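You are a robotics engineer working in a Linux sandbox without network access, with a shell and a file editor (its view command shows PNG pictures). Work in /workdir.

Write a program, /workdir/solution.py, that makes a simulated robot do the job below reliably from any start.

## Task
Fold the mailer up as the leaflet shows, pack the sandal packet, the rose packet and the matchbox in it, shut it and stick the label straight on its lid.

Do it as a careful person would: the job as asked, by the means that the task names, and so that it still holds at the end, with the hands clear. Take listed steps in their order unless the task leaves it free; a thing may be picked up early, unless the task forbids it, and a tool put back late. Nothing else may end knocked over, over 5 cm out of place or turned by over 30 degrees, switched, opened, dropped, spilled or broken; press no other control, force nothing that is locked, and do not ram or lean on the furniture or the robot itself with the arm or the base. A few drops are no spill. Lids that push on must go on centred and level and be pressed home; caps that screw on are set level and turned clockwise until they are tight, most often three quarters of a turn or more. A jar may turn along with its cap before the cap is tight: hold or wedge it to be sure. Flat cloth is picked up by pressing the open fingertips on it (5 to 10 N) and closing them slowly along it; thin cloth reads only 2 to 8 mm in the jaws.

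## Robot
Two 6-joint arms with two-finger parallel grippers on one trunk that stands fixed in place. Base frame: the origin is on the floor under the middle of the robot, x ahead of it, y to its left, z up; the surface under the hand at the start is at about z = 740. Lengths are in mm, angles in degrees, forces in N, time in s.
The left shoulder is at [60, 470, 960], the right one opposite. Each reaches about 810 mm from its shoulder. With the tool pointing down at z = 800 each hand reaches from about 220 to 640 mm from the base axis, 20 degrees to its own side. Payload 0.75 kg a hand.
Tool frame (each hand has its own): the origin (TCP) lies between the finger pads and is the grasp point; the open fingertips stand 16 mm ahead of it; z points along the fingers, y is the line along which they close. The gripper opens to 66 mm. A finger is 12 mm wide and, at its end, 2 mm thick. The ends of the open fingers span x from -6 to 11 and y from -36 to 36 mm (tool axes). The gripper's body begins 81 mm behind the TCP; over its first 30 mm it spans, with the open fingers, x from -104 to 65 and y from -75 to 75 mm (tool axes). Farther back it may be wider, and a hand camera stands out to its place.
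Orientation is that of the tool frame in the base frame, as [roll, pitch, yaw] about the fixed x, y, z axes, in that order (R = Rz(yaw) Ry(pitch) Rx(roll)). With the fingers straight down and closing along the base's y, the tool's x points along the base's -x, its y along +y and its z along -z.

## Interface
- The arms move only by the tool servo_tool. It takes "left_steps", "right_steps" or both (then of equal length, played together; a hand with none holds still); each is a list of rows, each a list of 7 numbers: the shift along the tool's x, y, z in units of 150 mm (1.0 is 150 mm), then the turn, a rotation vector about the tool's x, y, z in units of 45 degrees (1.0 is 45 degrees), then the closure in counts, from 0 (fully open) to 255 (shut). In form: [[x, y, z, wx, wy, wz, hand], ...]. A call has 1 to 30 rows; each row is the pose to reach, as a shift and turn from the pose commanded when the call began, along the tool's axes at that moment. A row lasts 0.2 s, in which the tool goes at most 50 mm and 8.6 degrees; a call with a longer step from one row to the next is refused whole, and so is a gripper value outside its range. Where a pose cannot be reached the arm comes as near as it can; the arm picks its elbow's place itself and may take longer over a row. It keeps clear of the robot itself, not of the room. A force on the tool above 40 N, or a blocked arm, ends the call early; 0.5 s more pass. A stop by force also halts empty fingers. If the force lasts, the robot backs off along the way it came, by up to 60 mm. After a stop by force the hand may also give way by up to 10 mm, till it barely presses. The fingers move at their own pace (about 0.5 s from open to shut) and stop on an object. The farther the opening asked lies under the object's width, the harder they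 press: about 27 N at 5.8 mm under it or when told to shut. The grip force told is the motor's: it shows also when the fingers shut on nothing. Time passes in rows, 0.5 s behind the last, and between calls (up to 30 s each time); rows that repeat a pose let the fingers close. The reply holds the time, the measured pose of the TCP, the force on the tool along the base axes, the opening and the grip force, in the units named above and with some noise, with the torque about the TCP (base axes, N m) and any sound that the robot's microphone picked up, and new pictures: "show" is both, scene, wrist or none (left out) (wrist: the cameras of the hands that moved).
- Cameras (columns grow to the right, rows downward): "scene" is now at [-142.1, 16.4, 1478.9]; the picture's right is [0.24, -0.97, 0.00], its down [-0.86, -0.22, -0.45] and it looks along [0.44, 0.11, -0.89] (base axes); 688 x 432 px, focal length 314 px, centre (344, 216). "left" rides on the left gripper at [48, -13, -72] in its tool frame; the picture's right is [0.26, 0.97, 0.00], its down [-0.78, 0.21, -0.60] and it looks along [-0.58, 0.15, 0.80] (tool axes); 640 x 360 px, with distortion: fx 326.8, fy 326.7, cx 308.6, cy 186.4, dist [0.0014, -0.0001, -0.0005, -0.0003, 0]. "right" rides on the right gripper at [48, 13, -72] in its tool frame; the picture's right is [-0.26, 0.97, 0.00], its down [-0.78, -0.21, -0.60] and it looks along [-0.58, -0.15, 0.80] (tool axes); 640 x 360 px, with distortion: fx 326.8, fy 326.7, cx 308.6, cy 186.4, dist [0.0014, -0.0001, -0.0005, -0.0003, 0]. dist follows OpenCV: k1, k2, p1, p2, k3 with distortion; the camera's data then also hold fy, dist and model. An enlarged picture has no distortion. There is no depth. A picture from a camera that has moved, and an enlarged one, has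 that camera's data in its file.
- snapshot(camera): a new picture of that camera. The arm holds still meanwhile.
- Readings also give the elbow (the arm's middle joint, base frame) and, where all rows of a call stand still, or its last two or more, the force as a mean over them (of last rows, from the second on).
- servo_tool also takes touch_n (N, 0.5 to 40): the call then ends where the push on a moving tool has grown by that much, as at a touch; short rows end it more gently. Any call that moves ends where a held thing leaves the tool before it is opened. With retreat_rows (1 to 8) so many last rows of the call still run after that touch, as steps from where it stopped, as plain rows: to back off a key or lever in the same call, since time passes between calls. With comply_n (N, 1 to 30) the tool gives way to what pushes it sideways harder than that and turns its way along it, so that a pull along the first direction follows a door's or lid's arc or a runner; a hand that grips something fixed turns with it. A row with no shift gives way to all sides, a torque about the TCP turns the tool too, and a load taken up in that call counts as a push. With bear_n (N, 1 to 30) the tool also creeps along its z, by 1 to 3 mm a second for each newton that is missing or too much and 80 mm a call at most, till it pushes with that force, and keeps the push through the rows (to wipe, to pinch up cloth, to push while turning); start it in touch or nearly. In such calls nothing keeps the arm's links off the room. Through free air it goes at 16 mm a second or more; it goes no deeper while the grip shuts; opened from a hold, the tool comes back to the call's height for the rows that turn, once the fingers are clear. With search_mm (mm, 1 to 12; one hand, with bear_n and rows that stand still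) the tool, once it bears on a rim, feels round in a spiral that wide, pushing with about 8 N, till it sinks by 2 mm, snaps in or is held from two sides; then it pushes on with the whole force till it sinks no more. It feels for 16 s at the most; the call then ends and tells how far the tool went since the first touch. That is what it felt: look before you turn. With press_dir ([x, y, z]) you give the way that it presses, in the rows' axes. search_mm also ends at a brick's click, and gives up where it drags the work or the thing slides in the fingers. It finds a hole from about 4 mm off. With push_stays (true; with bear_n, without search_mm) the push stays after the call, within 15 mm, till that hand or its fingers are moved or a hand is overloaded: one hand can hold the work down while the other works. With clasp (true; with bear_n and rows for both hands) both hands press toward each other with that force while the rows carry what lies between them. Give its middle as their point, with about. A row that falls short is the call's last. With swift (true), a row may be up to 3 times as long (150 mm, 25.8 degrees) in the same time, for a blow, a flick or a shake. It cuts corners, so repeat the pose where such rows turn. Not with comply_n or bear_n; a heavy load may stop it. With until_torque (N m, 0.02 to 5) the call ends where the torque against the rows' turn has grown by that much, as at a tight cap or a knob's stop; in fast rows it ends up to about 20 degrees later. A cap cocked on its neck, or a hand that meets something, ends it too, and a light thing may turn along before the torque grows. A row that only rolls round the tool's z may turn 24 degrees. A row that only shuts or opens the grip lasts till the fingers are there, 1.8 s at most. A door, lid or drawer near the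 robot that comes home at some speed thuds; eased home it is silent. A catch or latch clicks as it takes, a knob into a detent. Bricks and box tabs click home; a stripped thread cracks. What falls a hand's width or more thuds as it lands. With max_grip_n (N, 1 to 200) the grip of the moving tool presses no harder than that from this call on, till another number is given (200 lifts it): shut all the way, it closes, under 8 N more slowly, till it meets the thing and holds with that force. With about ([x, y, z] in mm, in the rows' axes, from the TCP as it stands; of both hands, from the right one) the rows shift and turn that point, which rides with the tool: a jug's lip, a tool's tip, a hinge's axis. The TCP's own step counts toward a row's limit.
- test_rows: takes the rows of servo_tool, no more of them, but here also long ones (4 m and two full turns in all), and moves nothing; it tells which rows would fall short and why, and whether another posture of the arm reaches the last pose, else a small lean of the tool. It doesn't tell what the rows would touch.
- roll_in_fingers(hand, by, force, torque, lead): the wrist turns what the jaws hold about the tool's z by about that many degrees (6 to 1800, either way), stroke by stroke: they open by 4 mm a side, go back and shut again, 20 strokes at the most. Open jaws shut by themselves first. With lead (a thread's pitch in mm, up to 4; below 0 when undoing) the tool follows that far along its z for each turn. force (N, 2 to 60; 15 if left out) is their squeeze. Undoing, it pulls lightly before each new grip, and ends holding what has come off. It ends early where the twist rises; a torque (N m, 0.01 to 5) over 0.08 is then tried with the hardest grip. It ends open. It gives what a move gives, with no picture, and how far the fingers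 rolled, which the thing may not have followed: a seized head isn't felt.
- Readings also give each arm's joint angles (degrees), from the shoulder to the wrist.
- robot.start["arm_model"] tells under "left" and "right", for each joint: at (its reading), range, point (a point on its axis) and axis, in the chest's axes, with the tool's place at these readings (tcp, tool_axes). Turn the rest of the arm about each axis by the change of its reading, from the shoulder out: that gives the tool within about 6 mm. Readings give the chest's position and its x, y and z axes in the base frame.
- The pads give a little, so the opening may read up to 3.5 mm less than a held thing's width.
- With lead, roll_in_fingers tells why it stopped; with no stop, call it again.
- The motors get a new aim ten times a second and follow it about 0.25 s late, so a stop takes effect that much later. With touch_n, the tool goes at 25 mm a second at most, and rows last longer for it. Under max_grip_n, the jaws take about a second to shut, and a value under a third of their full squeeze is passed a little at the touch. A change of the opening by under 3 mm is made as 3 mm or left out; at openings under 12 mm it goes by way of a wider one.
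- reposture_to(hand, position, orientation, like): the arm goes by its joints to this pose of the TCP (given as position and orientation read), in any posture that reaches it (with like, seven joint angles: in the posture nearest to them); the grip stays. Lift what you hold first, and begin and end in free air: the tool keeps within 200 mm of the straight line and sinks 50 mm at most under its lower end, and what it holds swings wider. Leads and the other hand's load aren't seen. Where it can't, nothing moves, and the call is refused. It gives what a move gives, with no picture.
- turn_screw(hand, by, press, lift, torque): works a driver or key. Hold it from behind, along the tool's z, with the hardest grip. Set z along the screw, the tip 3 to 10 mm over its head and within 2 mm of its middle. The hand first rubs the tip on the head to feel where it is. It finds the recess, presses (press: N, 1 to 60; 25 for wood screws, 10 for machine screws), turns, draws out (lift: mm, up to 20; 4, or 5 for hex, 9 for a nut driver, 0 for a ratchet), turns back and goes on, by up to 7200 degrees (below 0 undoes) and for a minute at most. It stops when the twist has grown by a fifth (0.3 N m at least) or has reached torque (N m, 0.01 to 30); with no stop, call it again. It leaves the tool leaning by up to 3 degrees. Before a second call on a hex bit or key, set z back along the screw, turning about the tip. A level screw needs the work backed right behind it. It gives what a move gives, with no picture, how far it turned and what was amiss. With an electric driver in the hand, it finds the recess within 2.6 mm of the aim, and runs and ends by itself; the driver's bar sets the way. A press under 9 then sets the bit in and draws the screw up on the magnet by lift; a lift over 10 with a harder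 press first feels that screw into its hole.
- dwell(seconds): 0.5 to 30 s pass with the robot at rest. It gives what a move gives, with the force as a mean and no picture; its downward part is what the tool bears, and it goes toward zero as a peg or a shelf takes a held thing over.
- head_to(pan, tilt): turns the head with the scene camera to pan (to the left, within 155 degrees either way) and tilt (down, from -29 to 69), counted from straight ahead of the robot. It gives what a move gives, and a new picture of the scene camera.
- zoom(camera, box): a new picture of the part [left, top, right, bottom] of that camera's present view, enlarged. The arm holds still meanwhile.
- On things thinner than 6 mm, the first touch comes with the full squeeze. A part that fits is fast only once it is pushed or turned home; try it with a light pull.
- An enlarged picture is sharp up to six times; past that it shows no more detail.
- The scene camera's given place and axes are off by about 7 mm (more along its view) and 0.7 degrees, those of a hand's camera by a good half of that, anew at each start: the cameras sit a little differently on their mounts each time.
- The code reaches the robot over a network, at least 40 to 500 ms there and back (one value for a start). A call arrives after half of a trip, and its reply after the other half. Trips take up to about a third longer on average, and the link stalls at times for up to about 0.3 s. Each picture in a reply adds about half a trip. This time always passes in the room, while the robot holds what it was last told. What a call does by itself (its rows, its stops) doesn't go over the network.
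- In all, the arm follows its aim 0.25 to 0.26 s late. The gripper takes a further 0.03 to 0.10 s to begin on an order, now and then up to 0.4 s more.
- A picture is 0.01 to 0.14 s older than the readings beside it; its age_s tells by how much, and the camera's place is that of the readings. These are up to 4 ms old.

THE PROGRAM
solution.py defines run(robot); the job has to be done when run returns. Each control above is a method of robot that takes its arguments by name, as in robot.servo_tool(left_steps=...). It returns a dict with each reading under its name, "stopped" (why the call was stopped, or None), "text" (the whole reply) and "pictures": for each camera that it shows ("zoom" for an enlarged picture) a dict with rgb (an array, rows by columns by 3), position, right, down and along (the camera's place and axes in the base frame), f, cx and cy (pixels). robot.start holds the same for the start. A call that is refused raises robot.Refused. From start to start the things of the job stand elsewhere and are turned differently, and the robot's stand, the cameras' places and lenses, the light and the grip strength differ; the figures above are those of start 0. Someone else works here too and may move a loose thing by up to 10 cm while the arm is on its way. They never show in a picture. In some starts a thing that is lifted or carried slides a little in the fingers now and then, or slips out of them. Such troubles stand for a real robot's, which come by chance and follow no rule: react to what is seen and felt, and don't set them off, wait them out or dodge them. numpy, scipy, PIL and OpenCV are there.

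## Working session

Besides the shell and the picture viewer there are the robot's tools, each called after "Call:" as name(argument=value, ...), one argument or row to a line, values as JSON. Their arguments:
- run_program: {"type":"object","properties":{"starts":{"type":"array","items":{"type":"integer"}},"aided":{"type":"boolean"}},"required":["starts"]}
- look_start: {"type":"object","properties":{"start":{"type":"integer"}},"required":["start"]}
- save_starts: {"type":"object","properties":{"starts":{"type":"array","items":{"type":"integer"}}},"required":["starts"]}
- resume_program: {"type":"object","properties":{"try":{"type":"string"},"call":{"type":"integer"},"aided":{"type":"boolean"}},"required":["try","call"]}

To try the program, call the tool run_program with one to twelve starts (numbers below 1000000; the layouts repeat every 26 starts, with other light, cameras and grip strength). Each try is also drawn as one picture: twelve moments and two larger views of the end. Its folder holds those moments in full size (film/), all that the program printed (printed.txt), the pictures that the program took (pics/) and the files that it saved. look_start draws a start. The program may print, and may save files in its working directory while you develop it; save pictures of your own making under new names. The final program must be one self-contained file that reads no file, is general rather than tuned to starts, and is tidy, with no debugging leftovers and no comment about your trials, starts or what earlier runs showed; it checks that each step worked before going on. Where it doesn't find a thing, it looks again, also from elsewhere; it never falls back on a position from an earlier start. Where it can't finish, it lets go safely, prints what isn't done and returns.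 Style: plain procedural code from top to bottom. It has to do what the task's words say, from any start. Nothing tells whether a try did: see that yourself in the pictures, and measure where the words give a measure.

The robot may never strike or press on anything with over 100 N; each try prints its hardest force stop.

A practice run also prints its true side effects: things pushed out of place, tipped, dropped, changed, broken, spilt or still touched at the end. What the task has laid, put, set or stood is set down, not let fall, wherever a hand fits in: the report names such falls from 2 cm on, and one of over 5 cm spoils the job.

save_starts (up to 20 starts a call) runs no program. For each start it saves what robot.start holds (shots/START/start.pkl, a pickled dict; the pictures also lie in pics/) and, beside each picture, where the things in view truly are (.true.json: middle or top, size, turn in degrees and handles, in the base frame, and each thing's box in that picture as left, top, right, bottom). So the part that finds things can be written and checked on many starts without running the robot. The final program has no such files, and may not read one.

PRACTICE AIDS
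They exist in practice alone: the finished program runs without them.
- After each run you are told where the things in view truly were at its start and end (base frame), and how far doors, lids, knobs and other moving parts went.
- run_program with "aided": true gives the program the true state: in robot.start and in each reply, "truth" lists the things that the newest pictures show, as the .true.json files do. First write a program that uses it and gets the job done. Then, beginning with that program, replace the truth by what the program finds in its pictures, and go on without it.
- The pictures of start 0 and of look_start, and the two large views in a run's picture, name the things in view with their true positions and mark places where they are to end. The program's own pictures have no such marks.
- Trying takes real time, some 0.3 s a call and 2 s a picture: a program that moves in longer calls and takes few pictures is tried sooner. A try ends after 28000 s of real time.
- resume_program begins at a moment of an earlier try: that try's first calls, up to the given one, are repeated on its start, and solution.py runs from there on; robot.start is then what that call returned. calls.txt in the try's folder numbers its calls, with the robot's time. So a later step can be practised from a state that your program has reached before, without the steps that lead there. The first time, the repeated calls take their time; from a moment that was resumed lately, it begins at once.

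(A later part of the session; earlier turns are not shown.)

```bash
cd /workdir; cat src/25_hand.py src/30_fold.py; cat dev/harness.py dev/common.py dev/e8.py dev/e9.py dev/build.py dev/last.sh
```

```text
# ---------------------------------------------------------------- hand poses

def counts(opening):
    return int(round(np.clip(255 * (1 - opening / 66), 0, 255)))


def opening_of(hand):
    return S["reply"][hand + "_opening"]


def leaning(towards, closing, mount):
    """Tool axes from directions in the mailer's axes: where the wrist lies from the fingertips, the line along
    which the fingers close, and the side on which the bulky camera mount is to stand."""
    R = tool_axes(-way(*towards), way(*closing))
    return R if R[:, 0] @ way(*mount) < 0 else R @ rz(180)


def tip_at(point, R, side=0, opening=0.0):
    """TCP pose that puts a fingertip (that on the side of a direction, or the middle of both) at a point."""
    finger = np.sign(R[:, 1] @ side) if np.ndim(side) else 0
    return point - R @ (TIP + vec(0, finger * opening / 2, 0)), R


def tip_of(hand, side=0):
    p, R = pose_of(hand)
    return p - tip_at(np.zeros(3), R, side, opening_of(hand))[0]


def corner_drop(R):
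    """How far a fingertip's lower corner lies under the middle of its end."""
    return 5 * abs(R[2, 0])


def move(hand, poses, step=20.0, opening=None, rest=0, **options):
    grip = None if opening is None else counts(opening)
    return play({hand: rows_through(hand, poses, step, grip, rest)}, **options)


def swing(hand, pose, opening=None, **options):
    return play({hand: rows_swing(hand, *pose, None if opening is None else counts(opening))}, **options)


def shifted(pose, by):
    return pose[0] + by, pose[1]


def wait(seconds):
    S["reply"] = S["robot"].dwell(seconds=seconds)


def park(*hands):
    play({hand: rows_swing(hand, *parked(hand)) for hand in hands})


# ---------------------------------------------------------------- folding

def press(hand, x, y, R, opening, force):
    """Set the fingertips on the flat card and press it to the table."""
    pose = tip_at(at(x, y, CARD + corner_drop(R) + abs(R[2, 1]) * (opening / 2 + 1)), R)
    swing(hand, shifted(pose, UP * 85), opening, max_grip_n=200)
    move(hand, [shifted(pose, UP * 10)], rest=2)
    move(hand, [pose, (*pose, -UP * force)], step=4, rest=1)
    return pose


def press_floor(hand, x, y, towards, opening, force):
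    return press(hand, x, y, leaning(towards, np.cross(towards, UP), UP - vec(*towards) * (1, 1, 0)), opening, force)


def let_go(hand):
    pose = aim_of(hand)
    play({hand: rows_through(hand, [pose, shifted(pose, UP * 8)], 4) })
    move(hand, [shifted(pose, UP * 85)])


def drag(hand, goal):
    """Slide the mailer over the table to a pose."""
    out = rz(-S["box"][2]) @ unit((shoulder(hand) - (at(0, 0, 0) + place(goal, (0, 0, 0))) / 2) * (1, 1, 0))
    p, R = press_floor(hand, 0, 0, out * 0.3 + UP, 64, 5)
    start, change = S["box"], vec(*(goal - S["box"])[:2], wrap(goal[2] - S["box"][2]))

    def pose(change):
        return place(start + change, (0, 0, 0)) + rz(change[2]) @ (p - at(0, 0, 0)), rz(change[2]) @ R, -UP * 5

    move(hand, [pose(change * t) for t in np.linspace(0.2, 1, 5)], step=8, rest=2)
    (aimed, axes), (got, turned) = aim_of(hand), pose_of(hand)
    move(hand, [pose(change + vec(*(aimed - got)[:2], turn_of(axes @ turned.T)[2]))], step=4, rest=2)
    got, turned = pose_of(hand)
    move(hand, [(vec(*got[:2], p[2]), turned), (vec(*got[:2], p[2] + 8), turned)], step=4)
    move(hand, [(got + UP * 85, turned)])
    S["box"] = start + change


def pry(hand, edge, out, length, mount, top, start=0.0, gap=5.0, force=7, hold=0):
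    """Bend a flap up with one hand: one fingertip presses the card down just inside the crease, the other pinches
    the flap's edge towards it, and the hand tilts about the first. Tells whether the edge came along."""
    out = vec(*out)
    pivot = at(*edge, CARD) - way(*out) * (length + 3.5)
    upright, axis, down = leaning(UP, out, mount), np.cross(way(*out), UP), -UP * 13
    width = length * cos(start) + 3.5

    def pose(tilt, opening, height=0.0):
        return tip_at(pivot + UP * height, turn(axis * tilt) @ upright, -way(*out), opening)

    wide = width + gap
    swing(hand, pose(0, wide, 70), wide, max_grip_n=200)
    move(hand, [pose(-1.5, wide, 10)], rest=2)
    move(hand, [pose(-1.5, wide), (*pose(-1.5, wide), down)], step=4, rest=1)
    move(hand, [(*pose(-1.5, width), down)], opening=width - 8, rest=6, max_grip_n=force)
    pinched = opening_of(hand)
    move(hand, [(*pose(tilt, pinched), down) for tilt in np.linspace(3, top, 5)], step=4)
    held = S["reply"][hand + "_grasp_force"] > 2
    note("pry", width, pinched, opening_of(hand), S["reply"][hand + "_grasp_force"], angles())
    if held and hold:
        wait(hold)
    move(hand, [pose(top, pinched, 1)], step=8, opening=pinched + 1, max_grip_n=200)
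    move(hand, [pose(top, pinched + 5, 3)], opening=pinched + 5, rest=1)
    move(hand, [pose(top * 0.6, pinched + 5, 6), pose(0, pinched + 5, 16), pose(0, pinched + 5, 70)], step=12)
    return held


def front_wall_grasp(floor, wall, lean=31):
    """The left hand's pose for holding the front wall, with the floor rolled up about the back crease by an angle
    and the wall pointing at another angle, counted from the lid's way upward."""
    crease = vec(-35, 51 - 102 * cos(floor), 102 * sin(floor) + CARD / 2)
    along = vec(0, cos(wall), sin(wall))
    R = leaning(along - vec(tan(lean), 0, 0), (0, sin(wall), -cos(wall)), (-1, 0, 0))
    return tip_at(at(*(crease + along * 24)), R)


def raise_front_wall():
    """With the floor held down, lift the front wall's edge on a finger pad till it stands, and take hold of it."""
    R, inward = leaning((-0.6, -0.05, 1), (0, 1, 0), (-1, 0, 0)), way(0, 1, 0)

    def pose(angle, back=0):
        return tip_at(at(-33, -51.75 - 48 * cos(angle) - back, max(48 * sin(angle) - 12, 1 + corner_drop(R))), R, -inward, 66)

    start = S["angles"]["front"]
    swing("left", shifted(pose(start, 7), UP * 70), 66, max_grip_n=200)
    move("left", [shifted(pose(start, 7), UP * 10), pose(start, 7)], step=10, rest=1)
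    move("left", [pose(start)] + [(*pose(a), inward * 2.5) for a in np.linspace(start, 85, 13)], step=5, rest=1)
    p, R = front_wall_grasp(0, 95)
    play({"left": [(joints_for("left", p + inward * o / 2, R), counts(o), np.zeros(3))
                   for o in (66, 60, 50, 40, 30, 20, 10, 0, 0, 0)]})


def crease_back_wall():
    """With the lid held flat, roll the floor over it by the front wall, and back again."""
    def pose(floor, push):
        return (*front_wall_grasp(floor, 95 - floor / 4, 31 + floor / 14),
                way(0, cos(floor), -sin(floor)) * push + way(0, sin(floor), cos(floor)) * push * min(1, floor / 80))

    press("right", 62, 178, leaning((0.6, 0.05, 1), (1, 0, 0), (0, 1, 0)), 0, 14)
    for b0, b1 in ((0, 45), (45, 90), (90, 123)):
        move("left", [pose(b, 2) for b in np.linspace(b0, b1, 7)[1:]], step=10, rest=1)
        note(state("left")); close(b1, zs=(0, 200))
    wait(8)
    move("left", [pose(b, 0) for b in np.linspace(115, 72, 5)], step=10, rest=1)
    let_go("right")
    park("right")
    close('holder gone', zs=(0, 200))
    move("left", [pose(b, 0) for b in np.linspace(65, 0, 8)], step=10, rest=1)


def crease_front_wall():
    """With the floor held down, push the front wall well past upright with the nearer finger."""
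    R, inward = leaning((-0.6, 0, 1), (0, 1, 0), (-1, 0, 0)), way(0, 1, 0)

    def pose(angle, push=0):
        return (*tip_at(at(-35, -52 - 34 * cos(angle), 34 * sin(angle)), R, -inward, 40), way(0, sin(angle), cos(angle)) * push)

    move("left", [aim_of("left")], opening=40, rest=2)
    move("left", [pose(a, (a - 80) / 14) for a in np.linspace(85, 130, 6)], step=6, rest=1)
    note(state("left"), angles())
    wait(8)
    move("left", [pose(a) for a in np.linspace(115, 55, 4)] + [shifted(pose(55), way(-30, 0, 70))], step=10)


def fold_ears(hand):
    """Sweep both ears of a side in with the open fingers, well past square, so that they stay in."""
    s = -SIDE[hand]
    R = leaning((0.47 * s, 0, 1), (0, 1, 0), (-s, 0, 0))

    def pose(end, angle, lift=0):
        reach = vec(31 * cos(angle) + 7 * sin(angle), -31 * sin(angle) + 3 * cos(angle))
        return tip_at(at(s * (83.3 + reach[0]), end * (55 + reach[1]), 19 + lift), R, way(0, end, 0), 66)

    swing(hand, shifted(pose(1, -25, 50), way(s * 70, 0, 0)), 66, max_grip_n=200)
    move(hand, [shifted(pose(1, -25), way(s * 40, 0, 0)), pose(1, -25)], step=12, rest=1)
    note(state(hand), angles())
    move(hand, [pose(1, a) for a in np.linspace(-10, 125, 10)], step=8, rest=2)
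    note(state(hand)); close('ear')
    move(hand, [shifted(pose(1, 90), way(s * 60, 0, 0)), shifted(pose(1, 90, 40), way(s * 65, 0, 0)),
                shifted(pose(-1, -25, 40), way(s * 40, 0, 0)), shifted(pose(-1, -25), way(s * 40, 0, 0)), pose(-1, -25)], step=12, rest=1)
    note(state(hand), angles())
    both = tip_at(at(s * 72, 0, 19), R)
    move(hand, [pose(-1, a) for a in np.linspace(-10, 70, 7)] + [both], step=8, rest=2)
    note(state(hand)); close('ears')
    wait(8)
    move(hand, [shifted(both, way(s * 45, 0, 0)), shifted(both, way(s * 70, 0, 70))], step=12)


def raise_side(hand):
    """Lift the side's pried end on a finger pad and push its outer wall up against the ears."""
    s = -SIDE[hand]
    R, inward = leaning((0.45 * s, -0.2, 1), (1, 0, 0), (0, 1, 0)), way(-s, 0, 0)

    def pose(x, z):
        return tip_at(at(s * x, -24, z + corner_drop(R)), R, -inward, 66)

    swing(hand, pose(198, 70), 66, max_grip_n=200)
    move(hand, [pose(198, 10), pose(196, 1.5)], step=10, rest=1)
    for path in ([(186, 1), (180, 4), (172, 14)], [(160, 30), (145, 44)], [(128, 50), (108, 46)], [(95, 40), (84, 38)]):
        move(hand, [(*pose(x, z), inward * 1.5) for x, z in path], step=6, rest=1)
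        note(state(hand)); close('side', xs=(0, 190), ys=(-70, 70))
    wait(5)
    move(hand, [pose(110, 40), pose(135, 45), pose(145, 100)], step=12)


def roll_side(hand):
    """Roll the side's inner wall over the ears with one finger while the other backs the outer wall, and squeeze."""
    s = -SIDE[hand]
    R, inward = leaning((0, -0.25, 1), (1, 0, 0), (0, 1, 0)), way(-s, 0, 0)

    def pose(x, z, opening=36):
        return tip_at(at(s * x, -3, z), R, inward, opening)

    swing(hand, pose(172, 115), 36, max_grip_n=200)
    move(hand, [pose(172, 68)], step=12)
    for path in ([(130, 79), (100, 86)], [(80, 85)], [(66, 78)], [(57, 66)], [(53, 54)], [(53, 42)], [(53, 30)]):
        move(hand, [pose(x, z) for x, z in path], step=6, rest=1, show='both')
        note(state(hand), angles())
    for opening in (24, 14, 7, 0):
        move(hand, [pose(87 - max(opening, 7), 24, max(opening, 7))], opening=opening, rest=3, show='both')
        note(state(hand), angles())
    move(hand, [pose(68, 22, 30)], opening=30, rest=3, show='both')
    move(hand, [pose(68, 110, 30)], show='both')


# ================= dev harness
import pickle, os, copy, time, traceback
np.set_printoptions(precision=1, suppress=True, linewidth=200)
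LOG = []
def note(*a):
    with open('notes.txt', 'a') as f:
        print('[%d]' % S.get('calls', 0), *[round(float(x), 2) if isinstance(x, (float, np.floating)) else x for x in a], file=f)
SHORT = {'front wall':'F','back wall':'B','left front ear':'eLF','right front ear':'eRF','left back ear':'eLB','right back ear':'eRB','left outer wall':'oL','right outer wall':'oR','left wall top':'tL','right wall top':'tR','left inner wall':'iL','right inner wall':'iR','lid':'lid','tuck flap':'tuck','left lid wing':'wL','right lid wing':'wR'}
def truth(r=None):
    r = r or S.get('last') or S['reply']
    return {t['name']: t for t in r.get('truth', [])}
def angles(r=None):
    T = truth(r); m = T.get('mailer')
    return (('%s y%d t%d ' % ([int(x) for x in m['centre']], m['yaw'], m['tilt'])) if m else '') + ' '.join('%s=%d' % (v, round(T['mailer ' + k]['now'])) for k, v in SHORT.items() if 'mailer ' + k in T)
class Spy:
    def __init__(s, robot): s.r = robot; s.start = robot.start; s.Refused = robot.Refused
    def __getattr__(s, name):
        f = getattr(s.r, name)
        def g(**k):
            try: r = f(**k)
            finally: S['calls'] = S.get('calls', 0) + 1
            S['last'] = r
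            LOG.append(dict(n=S['calls'], name=name, args=k, stage=S.get('stage'), reply={a: b for a, b in r.items() if a != 'pictures'}, command=copy.deepcopy(S.get('command')), aim=copy.deepcopy(S.get('aim')), **{a: copy.deepcopy(S.get(a)) for a in ('push','grip','heading','box')}))
            if name == 'servo_tool':
                why = r['stopped'] or next((v for a, v in r.items() if 'out of reach' in a), None)
                if why and 'touch' not in why[:90]: note('  !!', why[:200])
                for a in r:
                    if 'sound' in a or 'heard' in a: note('  sound', a, r[a])
            return r
        return g
def checkpoint(name):
    S['stage'] = name
    note('== checkpoint', name, angles())
    pickle.dump({k: v for k, v in S.items() if k not in ('robot', 'last')}, open('ck_%d.pkl' % S['calls'], 'wb'))
def state(hand, pt=None):
    p, R = pose_of(hand); a, _ = aim_of(hand)
    tip = p + R @ (TIP if pt is None else pt); b = S['box']
    return '%s tip %s lag %s F %s o%.1f' % (hand[0], rz(b[2]).T @ (tip - place(b, (0, 0, 0))), rz(b[2]).T @ (a - p), rz(b[2]).T @ vec(*S['reply'][hand + '_wrist_force']), S['reply'][hand + '_opening'])
def shot(tag='', wide=1.0):
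    c = zoom_on(place(S['box'], [(x * wide, y * wide, z) for x in (-150, 150) for y in (-100, 130) for z in (0, 110)]))
    note('shot', tag, angles())
    return c
def run(robot):
    spy = Spy(robot)
    try:
        if RESUME:
            S.update(pickle.load(open(RESUME, 'rb'))); S['robot'] = spy; S['reply'] = robot.start if 'left_position' in robot.start else S['reply']
        else:
            begin(spy); S['calls'] = 0
        experiment()
    except Failed as e:
        note('FAILED', e); print('FAILED', e)
    except Exception:
        note(traceback.format_exc()); print(traceback.format_exc()[-600:])
    finally:
        pickle.dump(dict(log=LOG, S={k: v for k, v in S.items() if k not in ('robot', 'last')}), open('log.pkl', 'wb'))
LONG={'front':'front wall','back':'back wall','tuck':'tuck flap','lid':'lid',**{h+' '+a:h+' '+b for h in HANDS for a,b in (('front ear','front ear'),('back ear','back ear'),('outer','outer wall'),('top','wall top'),('inner','inner wall'),('wing','lid wing'))}}
def ang(name):
    t=truth().get('mailer '+LONG[name]); return t['now'] if t else np.nan
def close(tag,xs=(-190,190),ys=(-110,150),zs=(0,120)):
    c=zoom_on([at(x,y,z) for x in xs for y in ys for z in zs]); note(tag,angles()); return c
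def true_box():
    T=truth(); m=T['mailer']; x0=vec(m['centre'][0],m['centre'][1],m['yaw']); P=[(vec(0,0,0),vec(*m['centre']))]; A=[]
    for n,loc,ax in (('front wall',(0,-50.9,0),(-1,0,0)),('back wall',(0,50.9,0),(1,0,0)),('left outer wall',(-85.7,0,0),(0,1,0)),('right outer wall',(85.7,0,0),(0,-1,0))):
        t=T.get('mailer '+n)
        if t: P.append((vec(*loc),vec(*t['pivot']))); A.append((vec(*ax),vec(*t['axis'])))
    return least_squares(lambda x:np.concatenate([(place(x,a)-b)[:2] for a,b in P]+[(rz(x[2])@a-b)[:2]*100 for a,b in A]+[[x[2]-x0[2]]]),x0).x
def follow_truth():
    if 'mailer' not in truth(): note('no truth'); return
    S.setdefault('bias',S['box']-true_box()); S['box']=true_box()+S['bias']
    S.setdefault('angles',{}).update({n:ang(n) for n in LONG if ang(n)==ang(n)})
def mf(p): return rz(S['box'][2]).T@(p-at(0,0,0))
def experiment():
    S['angles'].update(front=16)
    drag('left',vec(350,-15,-90)); park('left'); close('dragged'); follow_truth(); note(S['box']); checkpoint('placed')
    pry('left',(-35,-99),(0,-1,0),48,(1,0,0),20); follow_truth()
    pry('left',(-35,-99),(0,-1,0),48,(1,0,0),28,start=8,force=9,hold=3); follow_truth(); note(S['box']); checkpoint('front pried')
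    swing('left',shifted(aim_of('left'),way(-60,0,40)))
    press_floor('right', 45, 22, (0.7, 0, 1), 36, 14)
    raise_front_wall(); let_go('right'); follow_truth(); checkpoint('grasped')
    crease_back_wall(); close('down', zs=(0, 200)); follow_truth(); checkpoint('rolled')
    S['angles'].update(front=80,back=75); S['watch']=['lid','tuck','left wing','right wing']
    press_floor('right', 45, -5, (0.7, -0.1, 1), 24, 14)
    crease_front_wall(); let_go('right'); park('right'); follow_truth(); checkpoint('walls')
    press_floor('left', -50, 0, (-0.7, -0.05, 1), 30, 14)
    fold_ears('right'); checkpoint('ears')
    pry('right',(185,-22),(1,0,0),47,(0,-1,0),28,force=8,hold=3); checkpoint('side pried')
    raise_side('right'); checkpoint('side up')
    roll_side('right'); park('right'); close('end', zs=(0, 200)); 
def experiment():
    roll_side('right'); park('right'); close('end', zs=(0, 200)); 
import sys,glob,os
# build.py exp.py [run call]
src=''.join(open(f).read() for f in sorted(glob.glob('/workdir/src/*.py')))
res=None
if len(sys.argv)>2:
    res=f'/workdir/runs/{sys.argv[2]}/ck_{sys.argv[3]}.pkl'; assert os.path.exists(res),res
open('/workdir/solution.py','w').write(src+open('/workdir/dev/harness.py').read()+open('/workdir/dev/common.py').read()+f'\nRESUME={res!r}\n'+open(sys.argv[1]).read())
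compile(open('/workdir/solution.py').read(),'s','exec')
#!/bin/bash
# last.sh [cols scale n kind] : print notes of the last run, tile its pictures into view/a.png
cd /workdir; R=$(ls -d runs/* | tail -1); cut -c1-220 $R/notes.txt | sed -E "${F:-}"
Z=$(ls $R/pics/*_${4:-zoom}.png 2>/dev/null | tail -${3:-12}); [ -n "$Z" ] && python3 dev/tile.py view/a.png ${1:-3} ${2:-0.7} $Z
```

```bash
cd /workdir; cat src/20_see.py; cat dev/dry.py; cat dev/load.py dev/mk.py; ls runs
```

```text
# ---------------------------------------------------------------- the flat blank

HALF_OUTLINE = [(11.2, -99), (83.3, -99), (83.3, -97.5), (105.5, -96), (130.3, -82), (130.3, -57), (127, -53.3),
                (133.8, -52), (133.8, -49.4), (184.9, -46.3), (184.9, -9.5), (187.8, -9), (187.8, 9), (184.9, 9.5),
                (184.9, 46.3), (133.8, 49.4), (133.8, 52), (127, 53.3), (130.3, 57), (130.3, 82), (105.5, 96),
                (83.3, 97.5), (80.3, 98.9), (90.7, 102.9), (100.8, 112.3), (109.5, 125.6), (117.5, 143), (117.5, 180.5),
                (78, 194), (78, 198), (73, 198), (73, 223), (71.6, 232.4), (65.3, 239.3), (55, 241.3)]
OUTLINE = np.array(HALF_OUTLINE + [(-x, y) for x, y in HALF_OUTLINE[::-1]] + [(-9, -92), (-4, -88.5), (4, -88.5), (9, -92)])


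def edge_samples(polygon, step=4.0, shortest=9.0):
    """Points along an anticlockwise polygon, and the outward normals there."""
    points, normals = [], []
    for a, b in zip(polygon, np.roll(polygon, -1, 0)):
        length = np.linalg.norm(b - a)
        if length >= shortest:
            d = (b - a) / length
            for t in np.linspace(3, length - 3, max(2, int(length / step))):
                points.append([*(a + d * t), 0])
                normals.append([d[1], -d[0], 0])
    return np.array(points), np.array(normals)


def warmth(rgb):
    """Red less blue, and that as a share of the brightness: high on card, below zero on the table."""
    im = cv2.GaussianBlur(rgb.astype(np.float32), (0, 0), 0.7)
    red = im[..., 0] - im[..., 2]
    return red, red / (im.sum(2) + 20)


def sample(image, uv):
    return map_coordinates(image, [uv[..., 1], uv[..., 0]], order=1, cval=np.nan)


def from_above(cam, x_range, y_range, pitch, height):
    """The picture laid on a level plane: rows run along the base's y, columns along its x."""
    x, y = np.meshgrid(np.arange(*x_range, pitch), np.arange(*y_range, pitch))
    uv = project(cam, np.stack([x, y, x * 0 + height], -1)).astype(np.float32)
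    return cv2.remap(cam["rgb"], uv[..., 0], uv[..., 1], cv2.INTER_LINEAR)


def search_blank(cam):
    """Rough pose of the flat blank, and how well the picture bears it out (0 to 1)."""
    pitch, x0, y0, size = 4.0, 60, -460, 66
    share = warmth(from_above(cam, (x0, 800), (y0, 560), pitch, TABLE + CARD))[1]
    votes = ((share > 0.09) & (share < 0.36)).astype(np.float32) - (share < -0.02)
    best = (-1, None)
    for yaw in range(-180, 180, 3):
        shape = np.zeros((2 * size + 1, 2 * size + 1), np.uint8)
        corners = OUTLINE @ rz(yaw)[:2, :2].T / pitch + size
        cv2.fillPoly(shape, [np.round(corners * 16).astype(np.int32)], 1, shift=4)
        band = cv2.dilate(shape, np.ones((9, 9), np.uint8)) - shape
        kernel = (shape / shape.sum() - band / band.sum()).astype(np.float32) / 2
        _, score, _, (u, v) = cv2.minMaxLoc(cv2.filter2D(votes, -1, kernel, borderType=cv2.BORDER_CONSTANT))
        if score > best[0]:
            best = (score, vec(x0 + u * pitch, y0 + v * pitch, yaw))
    return best[1], best[0]


def picture_normals(cam, points, along, outward):
    """Pixels of points on edges, and the edges' outward normals in the picture."""
    uv = project(cam, points)
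    t = project(cam, points + along * 0.1) - uv
    n = np.column_stack([t[:, 1], -t[:, 0]]) / np.linalg.norm(t, axis=1)[:, None]
    return uv, n * np.sign(((project(cam, points + outward * 0.1) - uv) * n).sum(1))[:, None]


def strongest(steps, offsets):
    """For each row of edge strengths, the offset of its peak and the peak's height."""
    top = steps.max(1, keepdims=True)
    near = abs(np.arange(steps.shape[1])[None] - steps.argmax(1)[:, None]) < 5
    weight = np.clip(steps - 0.6 * top, 0, None) * near
    return (weight * offsets).sum(1) / (weight.sum(1) + 1e-9), top[:, 0]


def card_edges(images, uv, normals, reach):
    """Where card gives way to table along each normal, within reach pixels."""
    offsets = np.arange(-reach - 3, reach + 3.01, 0.5)
    line = uv[:, None] + offsets[None, :, None] * normals[:, None]
    red, share = sample(images[0], line), sample(images[1], line)
    crossing = (share[:, :-12] > 0.06) & (share[:, 12:] < -0.02)
    shift, strength = strongest(np.nan_to_num(np.where(crossing, red[:, 4:-8] - red[:, 8:-4], 0)), offsets[6:-6])
    return uv + shift[:, None] * normals, strength > 5


def fit_to_blank(cam, pose, reaches=(30, 16, 8, 4, 3)):
    """The camera, moved till the flat blank at pose fits its picture; None if it does not fit."""
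    images = warmth(cam["rgb"])
    local, outward = edge_samples(OUTLINE)
    outward = outward @ rz(pose[2]).T
    for reach in reaches:
        points = place(pose, local)
        points[:, 2] += np.where(((cam["p"] - points) * outward).sum(1) > 0, 0.4, CARD)
        uv, normals = picture_normals(cam, points, np.cross(outward, UP), outward)
        found, ok = card_edges(images, uv, normals, reach)
        if ok.sum() < 60:
            return None

        def misfit(x):
            return np.r_[((project(nudged(cam, x), points[ok]) - found[ok]) * normals[ok]).sum(1), x * 0.02]

        fit = least_squares(misfit, np.zeros(6), loss="cauchy", f_scale=max(0.5, reach / 6))
        cam = nudged(cam, fit.x)
    return dict(cam, support=int(ok.sum())) if np.median(abs(fit.fun)) < 0.45 and ok.sum() > 80 else None


def zoom_on(points, margin=12):
    """An enlarged scene picture that holds all the points, with the scene camera's corrected pose."""
    wide = S["scene"]
    height, width = wide["rgb"].shape[:2]
    uv = project(wide, np.asarray(points))
    low, high = uv.min(0) - margin, uv.max(0) + margin
    half = np.minimum(max((high[0] - low[0]) / width, (high[1] - low[1]) / height, 1 / 6), 1) * vec(width, height) / 2
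    middle = np.clip((low + high) / 2, half, vec(width, height) - half)
    box = [int(round(x)) for x in (*(middle - half), *(middle + half))]
    return dict(camera_of(S["robot"].zoom(camera="scene", box=box)["pictures"]["zoom"]), p=wide["p"], R=wide["R"])


def blank_pose_seen(cam, pose):
    """The flat blank's pose near a rough one, with the camera's pose taken as right; None if it does not fit."""
    fitted = fit_to_blank(cam, pose)
    if fitted is None:
        return None
    corners = place(pose, np.c_[OUTLINE, np.full(len(OUTLINE), CARD)])
    uv = project(fitted, corners)
    fit = least_squares(lambda x: (project(cam, place(x, np.c_[OUTLINE, np.full(len(OUTLINE), CARD)])) - uv).ravel(), pose)
    return fit.x


# ---------------------------------------------------------------- calibration

def finger_edges(opening):
    """Points on the fingers' outlines as a hand camera sees them (tool axes), with directions along and outward."""
    near, far = vec(7.6, opening / 2, 16), vec(-2.3, opening / 2, 16)
    back = near + vec(0, 2.3, 0)
    lines = [(near, far, vec(0, -0.5, 1), np.linspace(0.2, 0.8, 6)),
             (far, far + vec(-0.353, 0.096, -1) * 35, vec(-1, -1, 0), np.linspace(0.1, 1, 10)),
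             (back, back + vec(0.198, 0.443, -1) * 35, vec(1, 1, 0), np.linspace(0.1, 1, 10))]
    rows = [np.array([a + (b - a) * t, unit(b - a), out]) * vec(1, side, 1)
            for side in (1, -1) for a, b, out, ts in lines for t in ts]
    return np.array(rows).transpose(1, 0, 2)


def find_fingers(mounted, pictures, opening):
    """The fingers' outline in the pictures of a hand camera whose pose is given in the tool's axes."""
    points, along, outward = finger_edges(opening)
    bright = cv2.GaussianBlur(np.mean([rgb.max(2) for rgb in pictures], 0).astype(np.float32), (0, 0), 0.7)
    level = np.log(bright + 25)

    def contrast(shift):
        uv, n = picture_normals(nudged(mounted, np.r_[shift, 0, 0, 0]), points, along, outward)
        return np.nanmean(np.clip(sample(level, uv + 4 * n) - sample(level, uv - 4 * n), -0.4, 0.4))

    grid = np.arange(-12, 12.1, 2)
    shift = max((vec(x, y, z) for x in grid for y in grid for z in (-9, -6, -3, 0, 3, 6, 9)), key=contrast)
    for reach in (10, 6, 3):
        uv, n = picture_normals(nudged(mounted, np.r_[shift, 0, 0, 0]), points, along, outward)
        offsets = np.arange(-reach - 1, reach + 1.01, 0.5)
        line = np.nan_to_num(sample(bright, uv[:, None] + offsets[None, :, None] * n[:, None]))
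        found = uv + strongest(line[:, 2:] - line[:, :-2], offsets[1:-1])[0][:, None] * n
        shift = least_squares(lambda x: ((project(nudged(mounted, np.r_[x, 0, 0, 0]), points) - found) * n).sum(1),
                              shift, loss="cauchy", f_scale=reach / 6).x
    return points, found, n


def viewing_poses(hand, target):
    """Poses from which a hand's camera sees the target, with the wrist bent and rolled in many ways."""
    side = SIDE[hand]
    out = unit((target - shoulder(hand)) * vec(1, 1, 0))
    across = np.cross(UP, out) * side
    poses = []
    for lean, sideways, roll in ((5, 0, -40), (25, 20, -110), (15, -28, 30), (35, -10, 100), (45, 10, 150), (0, 15, 60)):
        along = unit(-UP + out * np.tan(np.radians(lean)) + across * np.tan(np.radians(sideways)))
        R = tool_axes(along, across * side) @ rz(-roll * side)
        look = R @ vec(-0.58, 0.15 * side, 0.80)
        p = target - unit(look - UP * 0.35) * 290 - R @ vec(48, -13 * side, -72)
        p = np.clip(p, vec(270, -200, 890), vec(500, 250, 1000))
        for _ in range(30):
            if reachable(hand, p, R) and joints_for(hand, p, R)[2] > 40:
                poses.append((p, R))
                break
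            p = p - out * 10
    return poses


def survey(hand, blank):
    """Look at the flat blank from several poses; each view tells where the hand's camera truly was."""
    views, pictures = [], []
    for p, R in viewing_poses(hand, place(blank, (0, 50, 0))):
        if play({hand: rows_swing(hand, p, R, OPEN, rest=3)}, show="wrist"):
            continue
        reply = S["reply"]
        told = camera_of(reply["pictures"][hand])
        tcp, axes = read_pose(reply, hand)
        mounted = dict(told, p=axes.T @ (told["p"] - tcp), R=axes.T @ told["R"])
        pictures.append(told["rgb"])
        for twist in (0, -4, 4):
            fitted = fit_to_blank(nudged(told, np.r_[0, 0, 0, axes[:, 2] * twist]), blank)
            if fitted is not None:
                views.append((read_joints(reply, hand), fitted))
                break
    play({hand: rows_swing(hand, *parked(hand))})
    if len(views) < 4:
        return None
    return dict(views=views, mounted=mounted, fingers=find_fingers(mounted, pictures, reply[hand + "_opening"]))


def solve_calibration(surveys, blank):
    """Joint offsets and camera mounts of both arms, and the blank's true pose, that explain all the views."""
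    spread = np.r_[np.tile([1.5, 0.4, 0.4, 3, 2, 5, 4, 4, 4, 0.4, 0.4, 0.4], 2), 15, 15, 2]

    def misfit(x):
        errors = [x / spread * 0.6]
        shift = rz(x[26])
        for k, hand in enumerate(HANDS):
            own = x[12 * k:12 * k + 12]
            mounted = nudged(surveys[hand]["mounted"], own[6:])
            for q, seen in surveys[hand]["views"]:
                p, R = forward(hand, q + own[:6])
                axes = shift @ seen["R"] @ mounted["R"].T
                centre = shift @ (seen["p"] - place(blank, (0, 0, 0))) + place(blank, (0, 0, 0)) + vec(x[24], x[25], 0)
                errors.append(np.r_[centre - axes @ mounted["p"] - p, turn_of(axes @ R.T) * 4])
            points, found, normals = surveys[hand]["fingers"]
            errors.append(((project(mounted, points) - found) * normals).sum(1))
        return np.concatenate(errors)

    fit = least_squares(misfit, np.zeros(27))
    fit = least_squares(misfit, fit.x, loss="soft_l1", f_scale=0.7)
    for k, hand in enumerate(HANDS):
        S["offset"][hand] = fit.x[12 * k:12 * k + 6]
        S["mount"][hand] = nudged(surveys[hand]["mounted"], fit.x[12 * k + 6:12 * k + 12])
    return blank + fit.x[24:], float(np.sqrt(np.mean(fit.fun**2)))


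def find_blank():
    """Find the flat blank in the scene picture."""
    for _ in range(3):
        cam = zoom_on([(x, y, TABLE) for x in (200, 680) for y in (-300, 400)], margin=0)
        rough, score = search_blank(cam)
        if score > 0.45:
            cam = zoom_on(place(rough, np.c_[OUTLINE, OUTLINE[:, 0] * 0]))
            pose = blank_pose_seen(cam, rough)
            if pose is not None:
                return pose, cam
    raise Failed("the flat mailer was not found")


def calibrate():
    """Use the flat blank as a target to learn where the fingers and the cameras truly are."""
    play({hand: rows_swing(hand, *parked(hand), OPEN) for hand in HANDS})
    S["scene"] = camera_of(S["robot"].head_to(pan=2, tilt=50)["pictures"]["scene"])
    S["mount"] = {}
    blank, cam = find_blank()
    for _ in range(4):
        surveys = {hand: survey(hand, blank) for hand in HANDS}
        before, (blank, cam) = blank, find_blank()
        if None in surveys.values() or np.abs(wrap(blank - before)).max() > 1.0:
            continue
        true_blank, error = solve_calibration(surveys, blank)
        fitted = fit_to_blank(cam, true_blank, (60, 30, 16, 8, 4, 3))
        note("calibrated", [len(s["views"]) for s in surveys.values()], error, true_blank, S["offset"])
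        if error < 1.2 and fitted is not None:
            S["scene"].update(p=fitted["p"], R=fitted["R"])
            S["box"] = true_blank
            return
    raise Failed("the arms could not be calibrated on the blank")
# dry.py : run the built solution.py against a perfect fake robot; report joint limits and clearances
import sys,pickle,builtins
src=open('/workdir/solution.py').read(); exec(src)
S.update(pickle.load(open(RESUME,'rb')))
if len(sys.argv)>1: S['box']=vec(*map(float,sys.argv[1:4])); S.pop('bias',None)
def spheres(hand,q,grip):
    p,R=forward(hand,q+S['offset'][hand]); o=66*(1-grip/255); L=[]
    for s in (1,-1):
        for t in (0.25,.5,.75,1): L.append(('finger',(1,s*(o/2+8*t),16-70*t),2+14*t))
        for y in (20,55):
            for z in (-85,-110): L.append(('bar',(0,s*y,z),22))
    L+=[('d405',(-82,0,-100),28),('cam',(50,-13*SIDE[hand],-78),14)]+[('body',(0,0,z),33) for z in (-130,-170,-200)]
    return [(n,p+R@vec(*c),r) for n,c,r in L]
def boxdist(c,lo,hi): return np.linalg.norm(np.maximum(0,np.maximum(vec(*lo)-c,c-vec(*hi))))
seen=set()
def warn(key,*a):
    import inspect
    st=[f'{f.function}:{f.lineno-src.count(chr(10),0,src.index("RESUME=")) if f.lineno>src.count(chr(10),0,src.index("RESUME=")) else f.lineno}' for f in inspect.stack()[2:] if f.function not in('<module>','move','swing')]
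    k=(key,tuple(st))
    if k not in seen: seen.add(k); print('<'.join(st),key,*a)
def play(rows,show='none',**o):
    rows={h:led(h,p) for h,p in rows.items()}; n=max(len(r) for r in rows.values()); worst={}
    def bad(key,v,*a):
        if key not in worst or v<worst[key][0]: worst[key]=(round(float(v),1),*a)
    for k in range(n):
        for h,path in rows.items():
            r=path[min(k,len(path)-1)]; q=r['command']
            a,b=forward(h,S['command'][h]),forward(h,q)
            if np.linalg.norm(a[0]-b[0])>49 or np.linalg.norm(turn_of(a[1].T@b[1]))>8.5: bad(h+' step',0,k)
            for name,v in r.items(): S[name][h]=v
            m=np.minimum(q-JOINT_LOW,JOINT_HIGH-q); m[2]=q[2]-20; m[4]=q[4]-6
            if m.min()<3: bad(h+' joint%d'%m.argmin(),m.min(),q.round(0))
        sp={h:spheres(h,S['aim'][h],S['grip'][h]) for h in HANDS}
        for n1,c1,r1 in sp['left']:
            for n2,c2,r2 in sp['right']:
                d=np.linalg.norm(c1-c2)-r1-r2
                if d<12: bad('hands',d,n1,n2)
        for h in rows:
            for n1,c,r in sp[h]:
                if n1!='finger' and c[2]-r<TABLE+10: bad(h+' table',c[2]-r-TABLE,n1)
                for nm,lo,hi in (('plate',(-200,-600,0),(190,600,830)),('pots',(255,-600,0),(405,-238,785)),('feeder',(340,170,0),(640,440,820)),('feeder2',(270,230,0),(640,440,820))):
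                    d=boxdist(c,lo,hi)-r
                    if d<3: bad(h+' '+nm,d,n1)
                if S.get('watch') and n1!='finger':
                    loc=mf(c)
                    for nm in S['watch']:
                        P=folded(nm,S['angles'],[(x,y,.75) for x,y in PANELS[nm][3]]); nrm=unit(np.cross(P[1]-P[0],P[-1]-P[0])); u=unit(P[1]-P[0]); v=np.cross(nrm,u)
                        e=-cv2.pointPolygonTest(np.c_[(P-P[0])@u,(P-P[0])@v].astype(np.float32),(float((loc-P[0])@u),float((loc-P[0])@v)),True)
                        d=np.hypot(max(e,0),(loc-P[0])@nrm)-r
                        if d<3: bad(h+' '+nm,d,n1)
    for k,v in worst.items(): warn(k,*v)
    fake()
def fake():
    r={'stopped':None}
    for h in HANDS:
        p,R=forward(h,S['aim'][h]); r.update({h+'_position':p,h+'_orientation':Rotation.from_matrix(R).as_euler('xyz',degrees=True),h+'_opening':66*(1-S['grip'][h]/255),h+'_grasp_force':9,h+'_wrist_force':[0,0,0]})
    S['reply']=r
for f in 'note close checkpoint follow_truth wait calibrate shot'.split(): globals()[f]=lambda *a,**k:None
def angles(r=None): return ''
S.setdefault('angles',{}); DRY=True
fake(); experiment(); print('dry run done')
import glob,pickle,sys
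for f in sorted(glob.glob('/workdir/src/*.py')): exec(open(f).read())
np.set_printoptions(precision=2,suppress=True,linewidth=200)
def note(*a): print(*a)
def loadlog(run):
    d=pickle.load(open(f'/workdir/runs/{run}/log.pkl','rb')); S.update(d['S']); return d['log']
def loadpic(run,name):
    import json
    f=f'/workdir/runs/{run}/pics/{name}'; c=json.load(open(f+'.json')); c['rgb']=cv2.imread(f+'.png')[:,:,::-1].copy(); return camera_of(c)
def jac(h,q):
    p,R=forward(h,q); J=np.zeros((6,6))
    for j in range(6):
        d=np.zeros(6); d[j]=.01; p2,R2=forward(h,q+d); J[:3,j]=(p2-p)/1000/np.radians(.01); J[3:,j]=turn_of(R2@R.T)/.01
    return J
import sys,pickle
# mk.py run call : make a checkpoint from the log (state after that call)
run,n=sys.argv[1],int(sys.argv[2])
d=pickle.load(open(f'/workdir/runs/{run}/log.pkl','rb')); S=d['S']; L={e['n']:e for e in d['log']}
S['command']=L[n+1]['command']; S['aim']=L[n+1]['aim']; S['calls']=n
for k in ('push','grip','heading','box'):
    if k in L[n+1]: S[k]=L[n+1][k]
pickle.dump(S,open(f'/workdir/runs/{run}/ck_{n}.pkl','wb'))
003_start9
004_start9
005_start1
005_start7
006_start7
007_start7
008_start7
009_start7
010_start7
011_start7
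012_start7
013_start7
014_start7
015_start7
016_start7
017_start7
018_start7
019_start13
020_start13
021_start13
022_start13
023_start13
024_start13
025_start13
026_start13
```

```bash
cd /workdir; cat runs/026_start13/notes.txt | cut -c1-230; ls runs/026_start13/pics | head -50
```

```text
[124] r tip [118.6  -2.4  86.1] lag [-0.7 -0.5 -0.1] F [ 8.  -4.4  0.8] o35.8 [348, -25, 741] y-95 t0 F=73 B=64 eLF=0 eRF=84 eLB=0 eRB=82 oL=0 oR=75 tR=6 iR=19
[125] r tip [98.8 -1.9 85.1] lag [-0.8 -1.1 -0.1] F [ 8.3 -4.   1.3] o36.0 [348, -25, 741] y-95 t0 F=73 B=64 eLF=0 eRF=88 eLB=0 eRB=88 oL=0 oR=87 tR=6 iR=19
[126] r tip [85.7 -1.6 79. ] lag [-1.7 -1.4 -1. ] F [ 9.6 -3.8  2. ] o35.8 [348, -25, 741] y-95 t0 F=73 B=64 eLF=0 eRF=98 eLB=0 eRB=96 oL=0 oR=93 tR=10 iR=24 wR=-1
[127] r tip [74.6 -1.2 67.5] lag [ 0.3 -1.7 -1.5] F [ 8.8 -3.6  2.8] o36.0 [348, -25, 741] y-95 t0 F=73 B=64 eLF=0 eRF=108 eLB=0 eRB=103 oL=0 oR=96 tR=23 iR=35
[128] r tip [70.6 -1.1 55.2] lag [ 0.4 -1.8 -1.2] F [10.1 -4.9  3.4] o35.8 [348, -25, 741] y-95 t0 F=73 B=64 eLF=0 eRF=108 eLB=0 eRB=104 oL=0 oR=96 tR=27 iR=57
[129] r tip [69.9 -1.1 44.6] lag [ 1.  -1.7 -2.5] F [-1.   0.3  6.2] o36.0 [348, -25, 741] y-95 t0 F=73 B=64 eLF=0 eRF=116 eLB=0 eRB=109 oL=0 oR=98 tR=29 iR=74
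[130] r tip [65.4  0.2 40.8] lag [  5.2  -2.9 -10.7] F [ 1.3 -1.1 17.6] o35.5 [348, -25, 741] y-95 t0 F=73 B=64 eLF=0 eRF=117 eLB=0 eRB=109 oL=0 oR=99 tR=25 iR=81
[131] r tip [66.7  0.5 40. ] lag [  7.9  -3.1 -15.9] F [ 3.6 -4.3 24.5] o30.7 [348, -25, 741] y-95 t0 F=72 B=64 eLF=0 eRF=111 eLB=0 eRB=104 oL=0 oR=97 tR=10 iL=0 iR=102
[132] r tip [72.2  0.5 40.1] lag [  7.2  -3.1 -16.1] F [-0.3 -2.8 13.9] o24.2 [348, -25, 741] y-95 t0 F=71 B=65 eLF=0 eRF=99 eLB=0 eRB=97 oL=0 oR=93 tR=3 iR=117 wR=-1
[133] r tip [76.   0.5 39.9] lag [  6.9  -3.1 -15.9] F [-1.5 -1.8 13.7] o19.5 [348, -25, 741] y-95 t0 F=71 B=65 eLF=0 eRF=91 eLB=0 eRB=91 oL=0 oR=91 tR=12 iR=118 wR=-1
[134] r tip [76.9  0.5 40. ] lag [  6.1  -3.2 -15.9] F [ 5.6 -5.3 13.1] o18.1 [348, -25, 741] y-95 t0 F=71 B=65 eLF=0 eRF=90 eLB=0 eRB=90 oL=0 oR=90 tR=16 iR=116 wR=-1
[138] end [348, -25, 741] y-95 t0 F=71 B=65 eLF=0 eRF=75 eLB=0 oL=0 tL=0 iL=0 lid=0 wL=-1
160_right.json
160_right.png
160_scene.json
160_scene.png
161_right.json
161_right.png
161_scene.json
161_scene.png
162_right.json
162_right.png
162_scene.json
162_scene.png
163_right.json
163_right.png
163_scene.json
163_scene.png
164_right.json
164_right.png
164_scene.json
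164_scene.png
165_right.json
165_right.png
165_scene.json
165_scene.png
166_right.json
166_right.png
166_scene.json
166_scene.png
167_right.json
167_right.png
167_scene.json
167_scene.png
168_right.json
168_right.png
168_scene.json
168_scene.png
169_right.json
169_right.png
169_scene.json
169_scene.png
170_right.json
170_right.png
170_scene.json
170_scene.png
171_right.json
171_right.png
171_scene.json
171_scene.png
172_right.json
172_right.png
```

View /workdir/view/a.png

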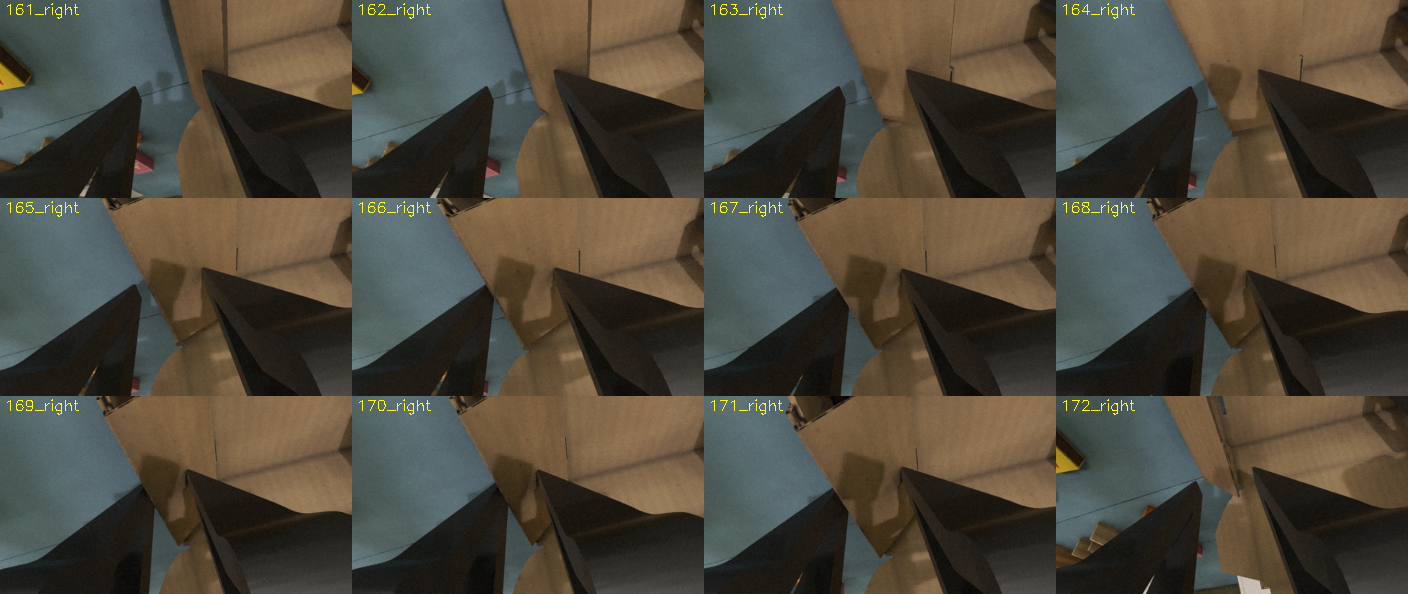

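```bash
cd /workdir; for r in 015_start7 016_start7 017_start7 018_start7; do echo == $r; cut -c1-150 runs/$r/notes.txt | tail -22; done
```

```text
== 015_start7
[30] start l tip [-34.6 -63.7  17.5] lag [-0.3 -2.3  1.5] F [-6.6 -8.4 16.2] o42.0 ([371.0, 41.0, 741.0], 0) 5.6
[32] 0 l tip [-33.9 -64.2  18.7] lag [-1.  -1.9  0.4] F [ 4.   7.  -5.5] o43.5 ([372.0, 41.0, 748.0], 8) 7.7
[34] 3 l tip [-34.2 -66.2  21. ] lag [-0.6  0.1  1.1] F [11.9 17.1 -7.4] o43.5 ([369.0, 42.0, 753.0], 12) 9.0
[36] 6 l tip [-35.5 -67.7  22.4] lag [0.6 1.4 2.9] F [11.4 16.6 -7.4] o43.5 ([367.0, 43.0, 755.0], 13) 9.1
[38] 10 l tip [-35.2 -67.6  26.3] lag [0.3 1.3 3. ] F [12.4 17.9 -8.1] o43.5 ([367.0, 43.0, 761.0], 15) 8.3
[40] 16 l tip [-34.8 -66.8  31.5] lag [-0.1  0.6  3.7] F [ 9.  10.9 -7. ] o43.5 ([368.0, 42.0, 766.0], 15) 8.3
== 016_start7
[28] -20 14 30 0 l tip [-33.2 -17.3   2.4] lag [-1.6 -2.5 -0.8] F [-4.5 -6.2 16.8] o49.0 [372.0, 41.0, 741.0] 0
[30]   !! row 23 (row 23: joint 2 at its end (1 is at the shoulder); short by 3.0 mm and 3.0 degrees)
[31]   !! row 2 (row 2: joint 2 at its end (1 is at the shoulder); short by 4.0 mm and 5.0 degrees)
[31] -20 14 45 0 l tip [-34.9 -18.7   2.4] lag [0. 0. 0.] F [ -7.5 -11.   19.2] o48.4 [372.0, 41.0, 741.0] 0
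[33]   !! stopped in row 8 (left hand): the force on the tool passed its limit at 46 N (the readings are from after the stop); the commanded pose is n
[34]   !! row 15 (row 15: joint 2 at its end (1 is at the shoulder); short by 4.0 mm and 4.0 degrees)
[34] -20 21 45 0 l tip [-37.8 -21.9   2. ] lag [0. 0. 0.] F [-2.4 -4.   0.9] o49.9 [371.0, 42.0, 741.0] 0
[37] -20 21 5 38 l tip [-31.9 -20.2   5.4] lag [ 1.6  0.7 -0.2] F [-0.3  0.7 29.7] o49.3 [372.0, 40.0, 741.0] 0
[40] -44 14 45 0 l tip [-35.4 -42.9   2.1] lag [ 0.4 -1.1 -0.5] F [-3.8 -4.2 21.8] o47.8 [370.0, 41.0, 750.0] 6
== 017_start7
[44] to 60 r tip [ 39.4 -85.3  25.6] lag [ 1.4 12.1  3.9] F [-0.8 -3.6 -8. ] o66.1 43.5
[45] back 19.1
[46] 5s 19.1
[47] to 90 r tip [ 38.7 -60.1  35.3] lag [1.8 7.6 0.7] F [ 8.7 -5.7  0.6] o66.1 78.1
[48] back 38.5
[49] 5s 38.5
[50] to 90 r tip [ 38.9 -58.6  35.4] lag [1.6 6.1 0.6] F [ 9.3 -6.   2. ] o66.1 80.1
[52] back 46.4
[53] 5s 46.4
[54] to 110 r tip [ 38.3 -48.6  35.3] lag [ 2.2  8.4 -1.4] F [ 8.6 -6.4  4.4] o66.1 94.6
[55] back 50.1
[56] 5s 50.1
[57] to 130 r tip [ 36.5 -36.9  30. ] lag [ 3.7  7.9 -2.3] F [ 8.5 -6.6  3.8] o66.1 116.5
[58] back 59.6
[59] 5s 59.6
[60] to 150 r tip [ 32.3 -32.8  25.1] lag [ 8.  12.1 -6.9] F [10.7 -9.9 10.7] o66.1 127.6
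[61] back 67.6
[62] 5s 67.6
[63] 10 67.6
[64] 30 67.6
[65] 30 67.5
[66] end [374, 40, 741] y-99 t0 F=68 B=0 eLF=0 eRF=0 eLB=0 oL=0 oR=0 tL=0 tR=0 iL=0
== 018_start7
[63] to 125 r tip [ 41.6 -28.8  30.1] lag [-1.6 -2.8 -0.6] F [ 8.9 -7.   4.6] o66.1 127.6
[64] held 10 127.6
[65] back 75.5
[66] to 125 r tip [ 41.5 -28.2  30.8] lag [-1.7 -3.4 -1.3] F [ 9.8 -6.2  4.6] o66.1 127.7
[67] held 30 127.9
[68] back 75.8
[69] to 125 r tip [ 41.9 -28.2  30.4] lag [-2.1 -3.3 -1. ] F [ 9.6 -6.7  5.4] o66.1 127.9
[70] held 30 128.1
[71] back 76.0
[72] to 150 r tip [ 36.1 -24.6  26.1] lag [ 3.5  3.9 -7.8] F [11.  -8.5 17.5] o66.1 134.2
[73] back 77.9
[74] to 165 r tip [ 33.  -21.7  23. ] lag [  6.4   4.9 -13.4] F [15.2 -8.9 25.9] o66.1 140.3
[75] back 80.9
[76] to 178 r tip [47.7 -7.4  1.5] lag [-7.9 -7.7  1.7] F [14.9 -4.2 19.3] o66.1 80.9
[77] back 52.6
[78] to 178 r tip [48.  -7.3  1.2] lag [-8.2 -7.8  1.8] F [16.4 -4.9 17.8] o66.1 64.5
[79] held 20 64.5
[80] back 51.8
[81] end [376, 43, 741] y-97 t0 F=52 B=0 eLF=-1 eRF=-1 eLB=0 oL=0 oR=0 tL=0 tR=0 iL=0
```

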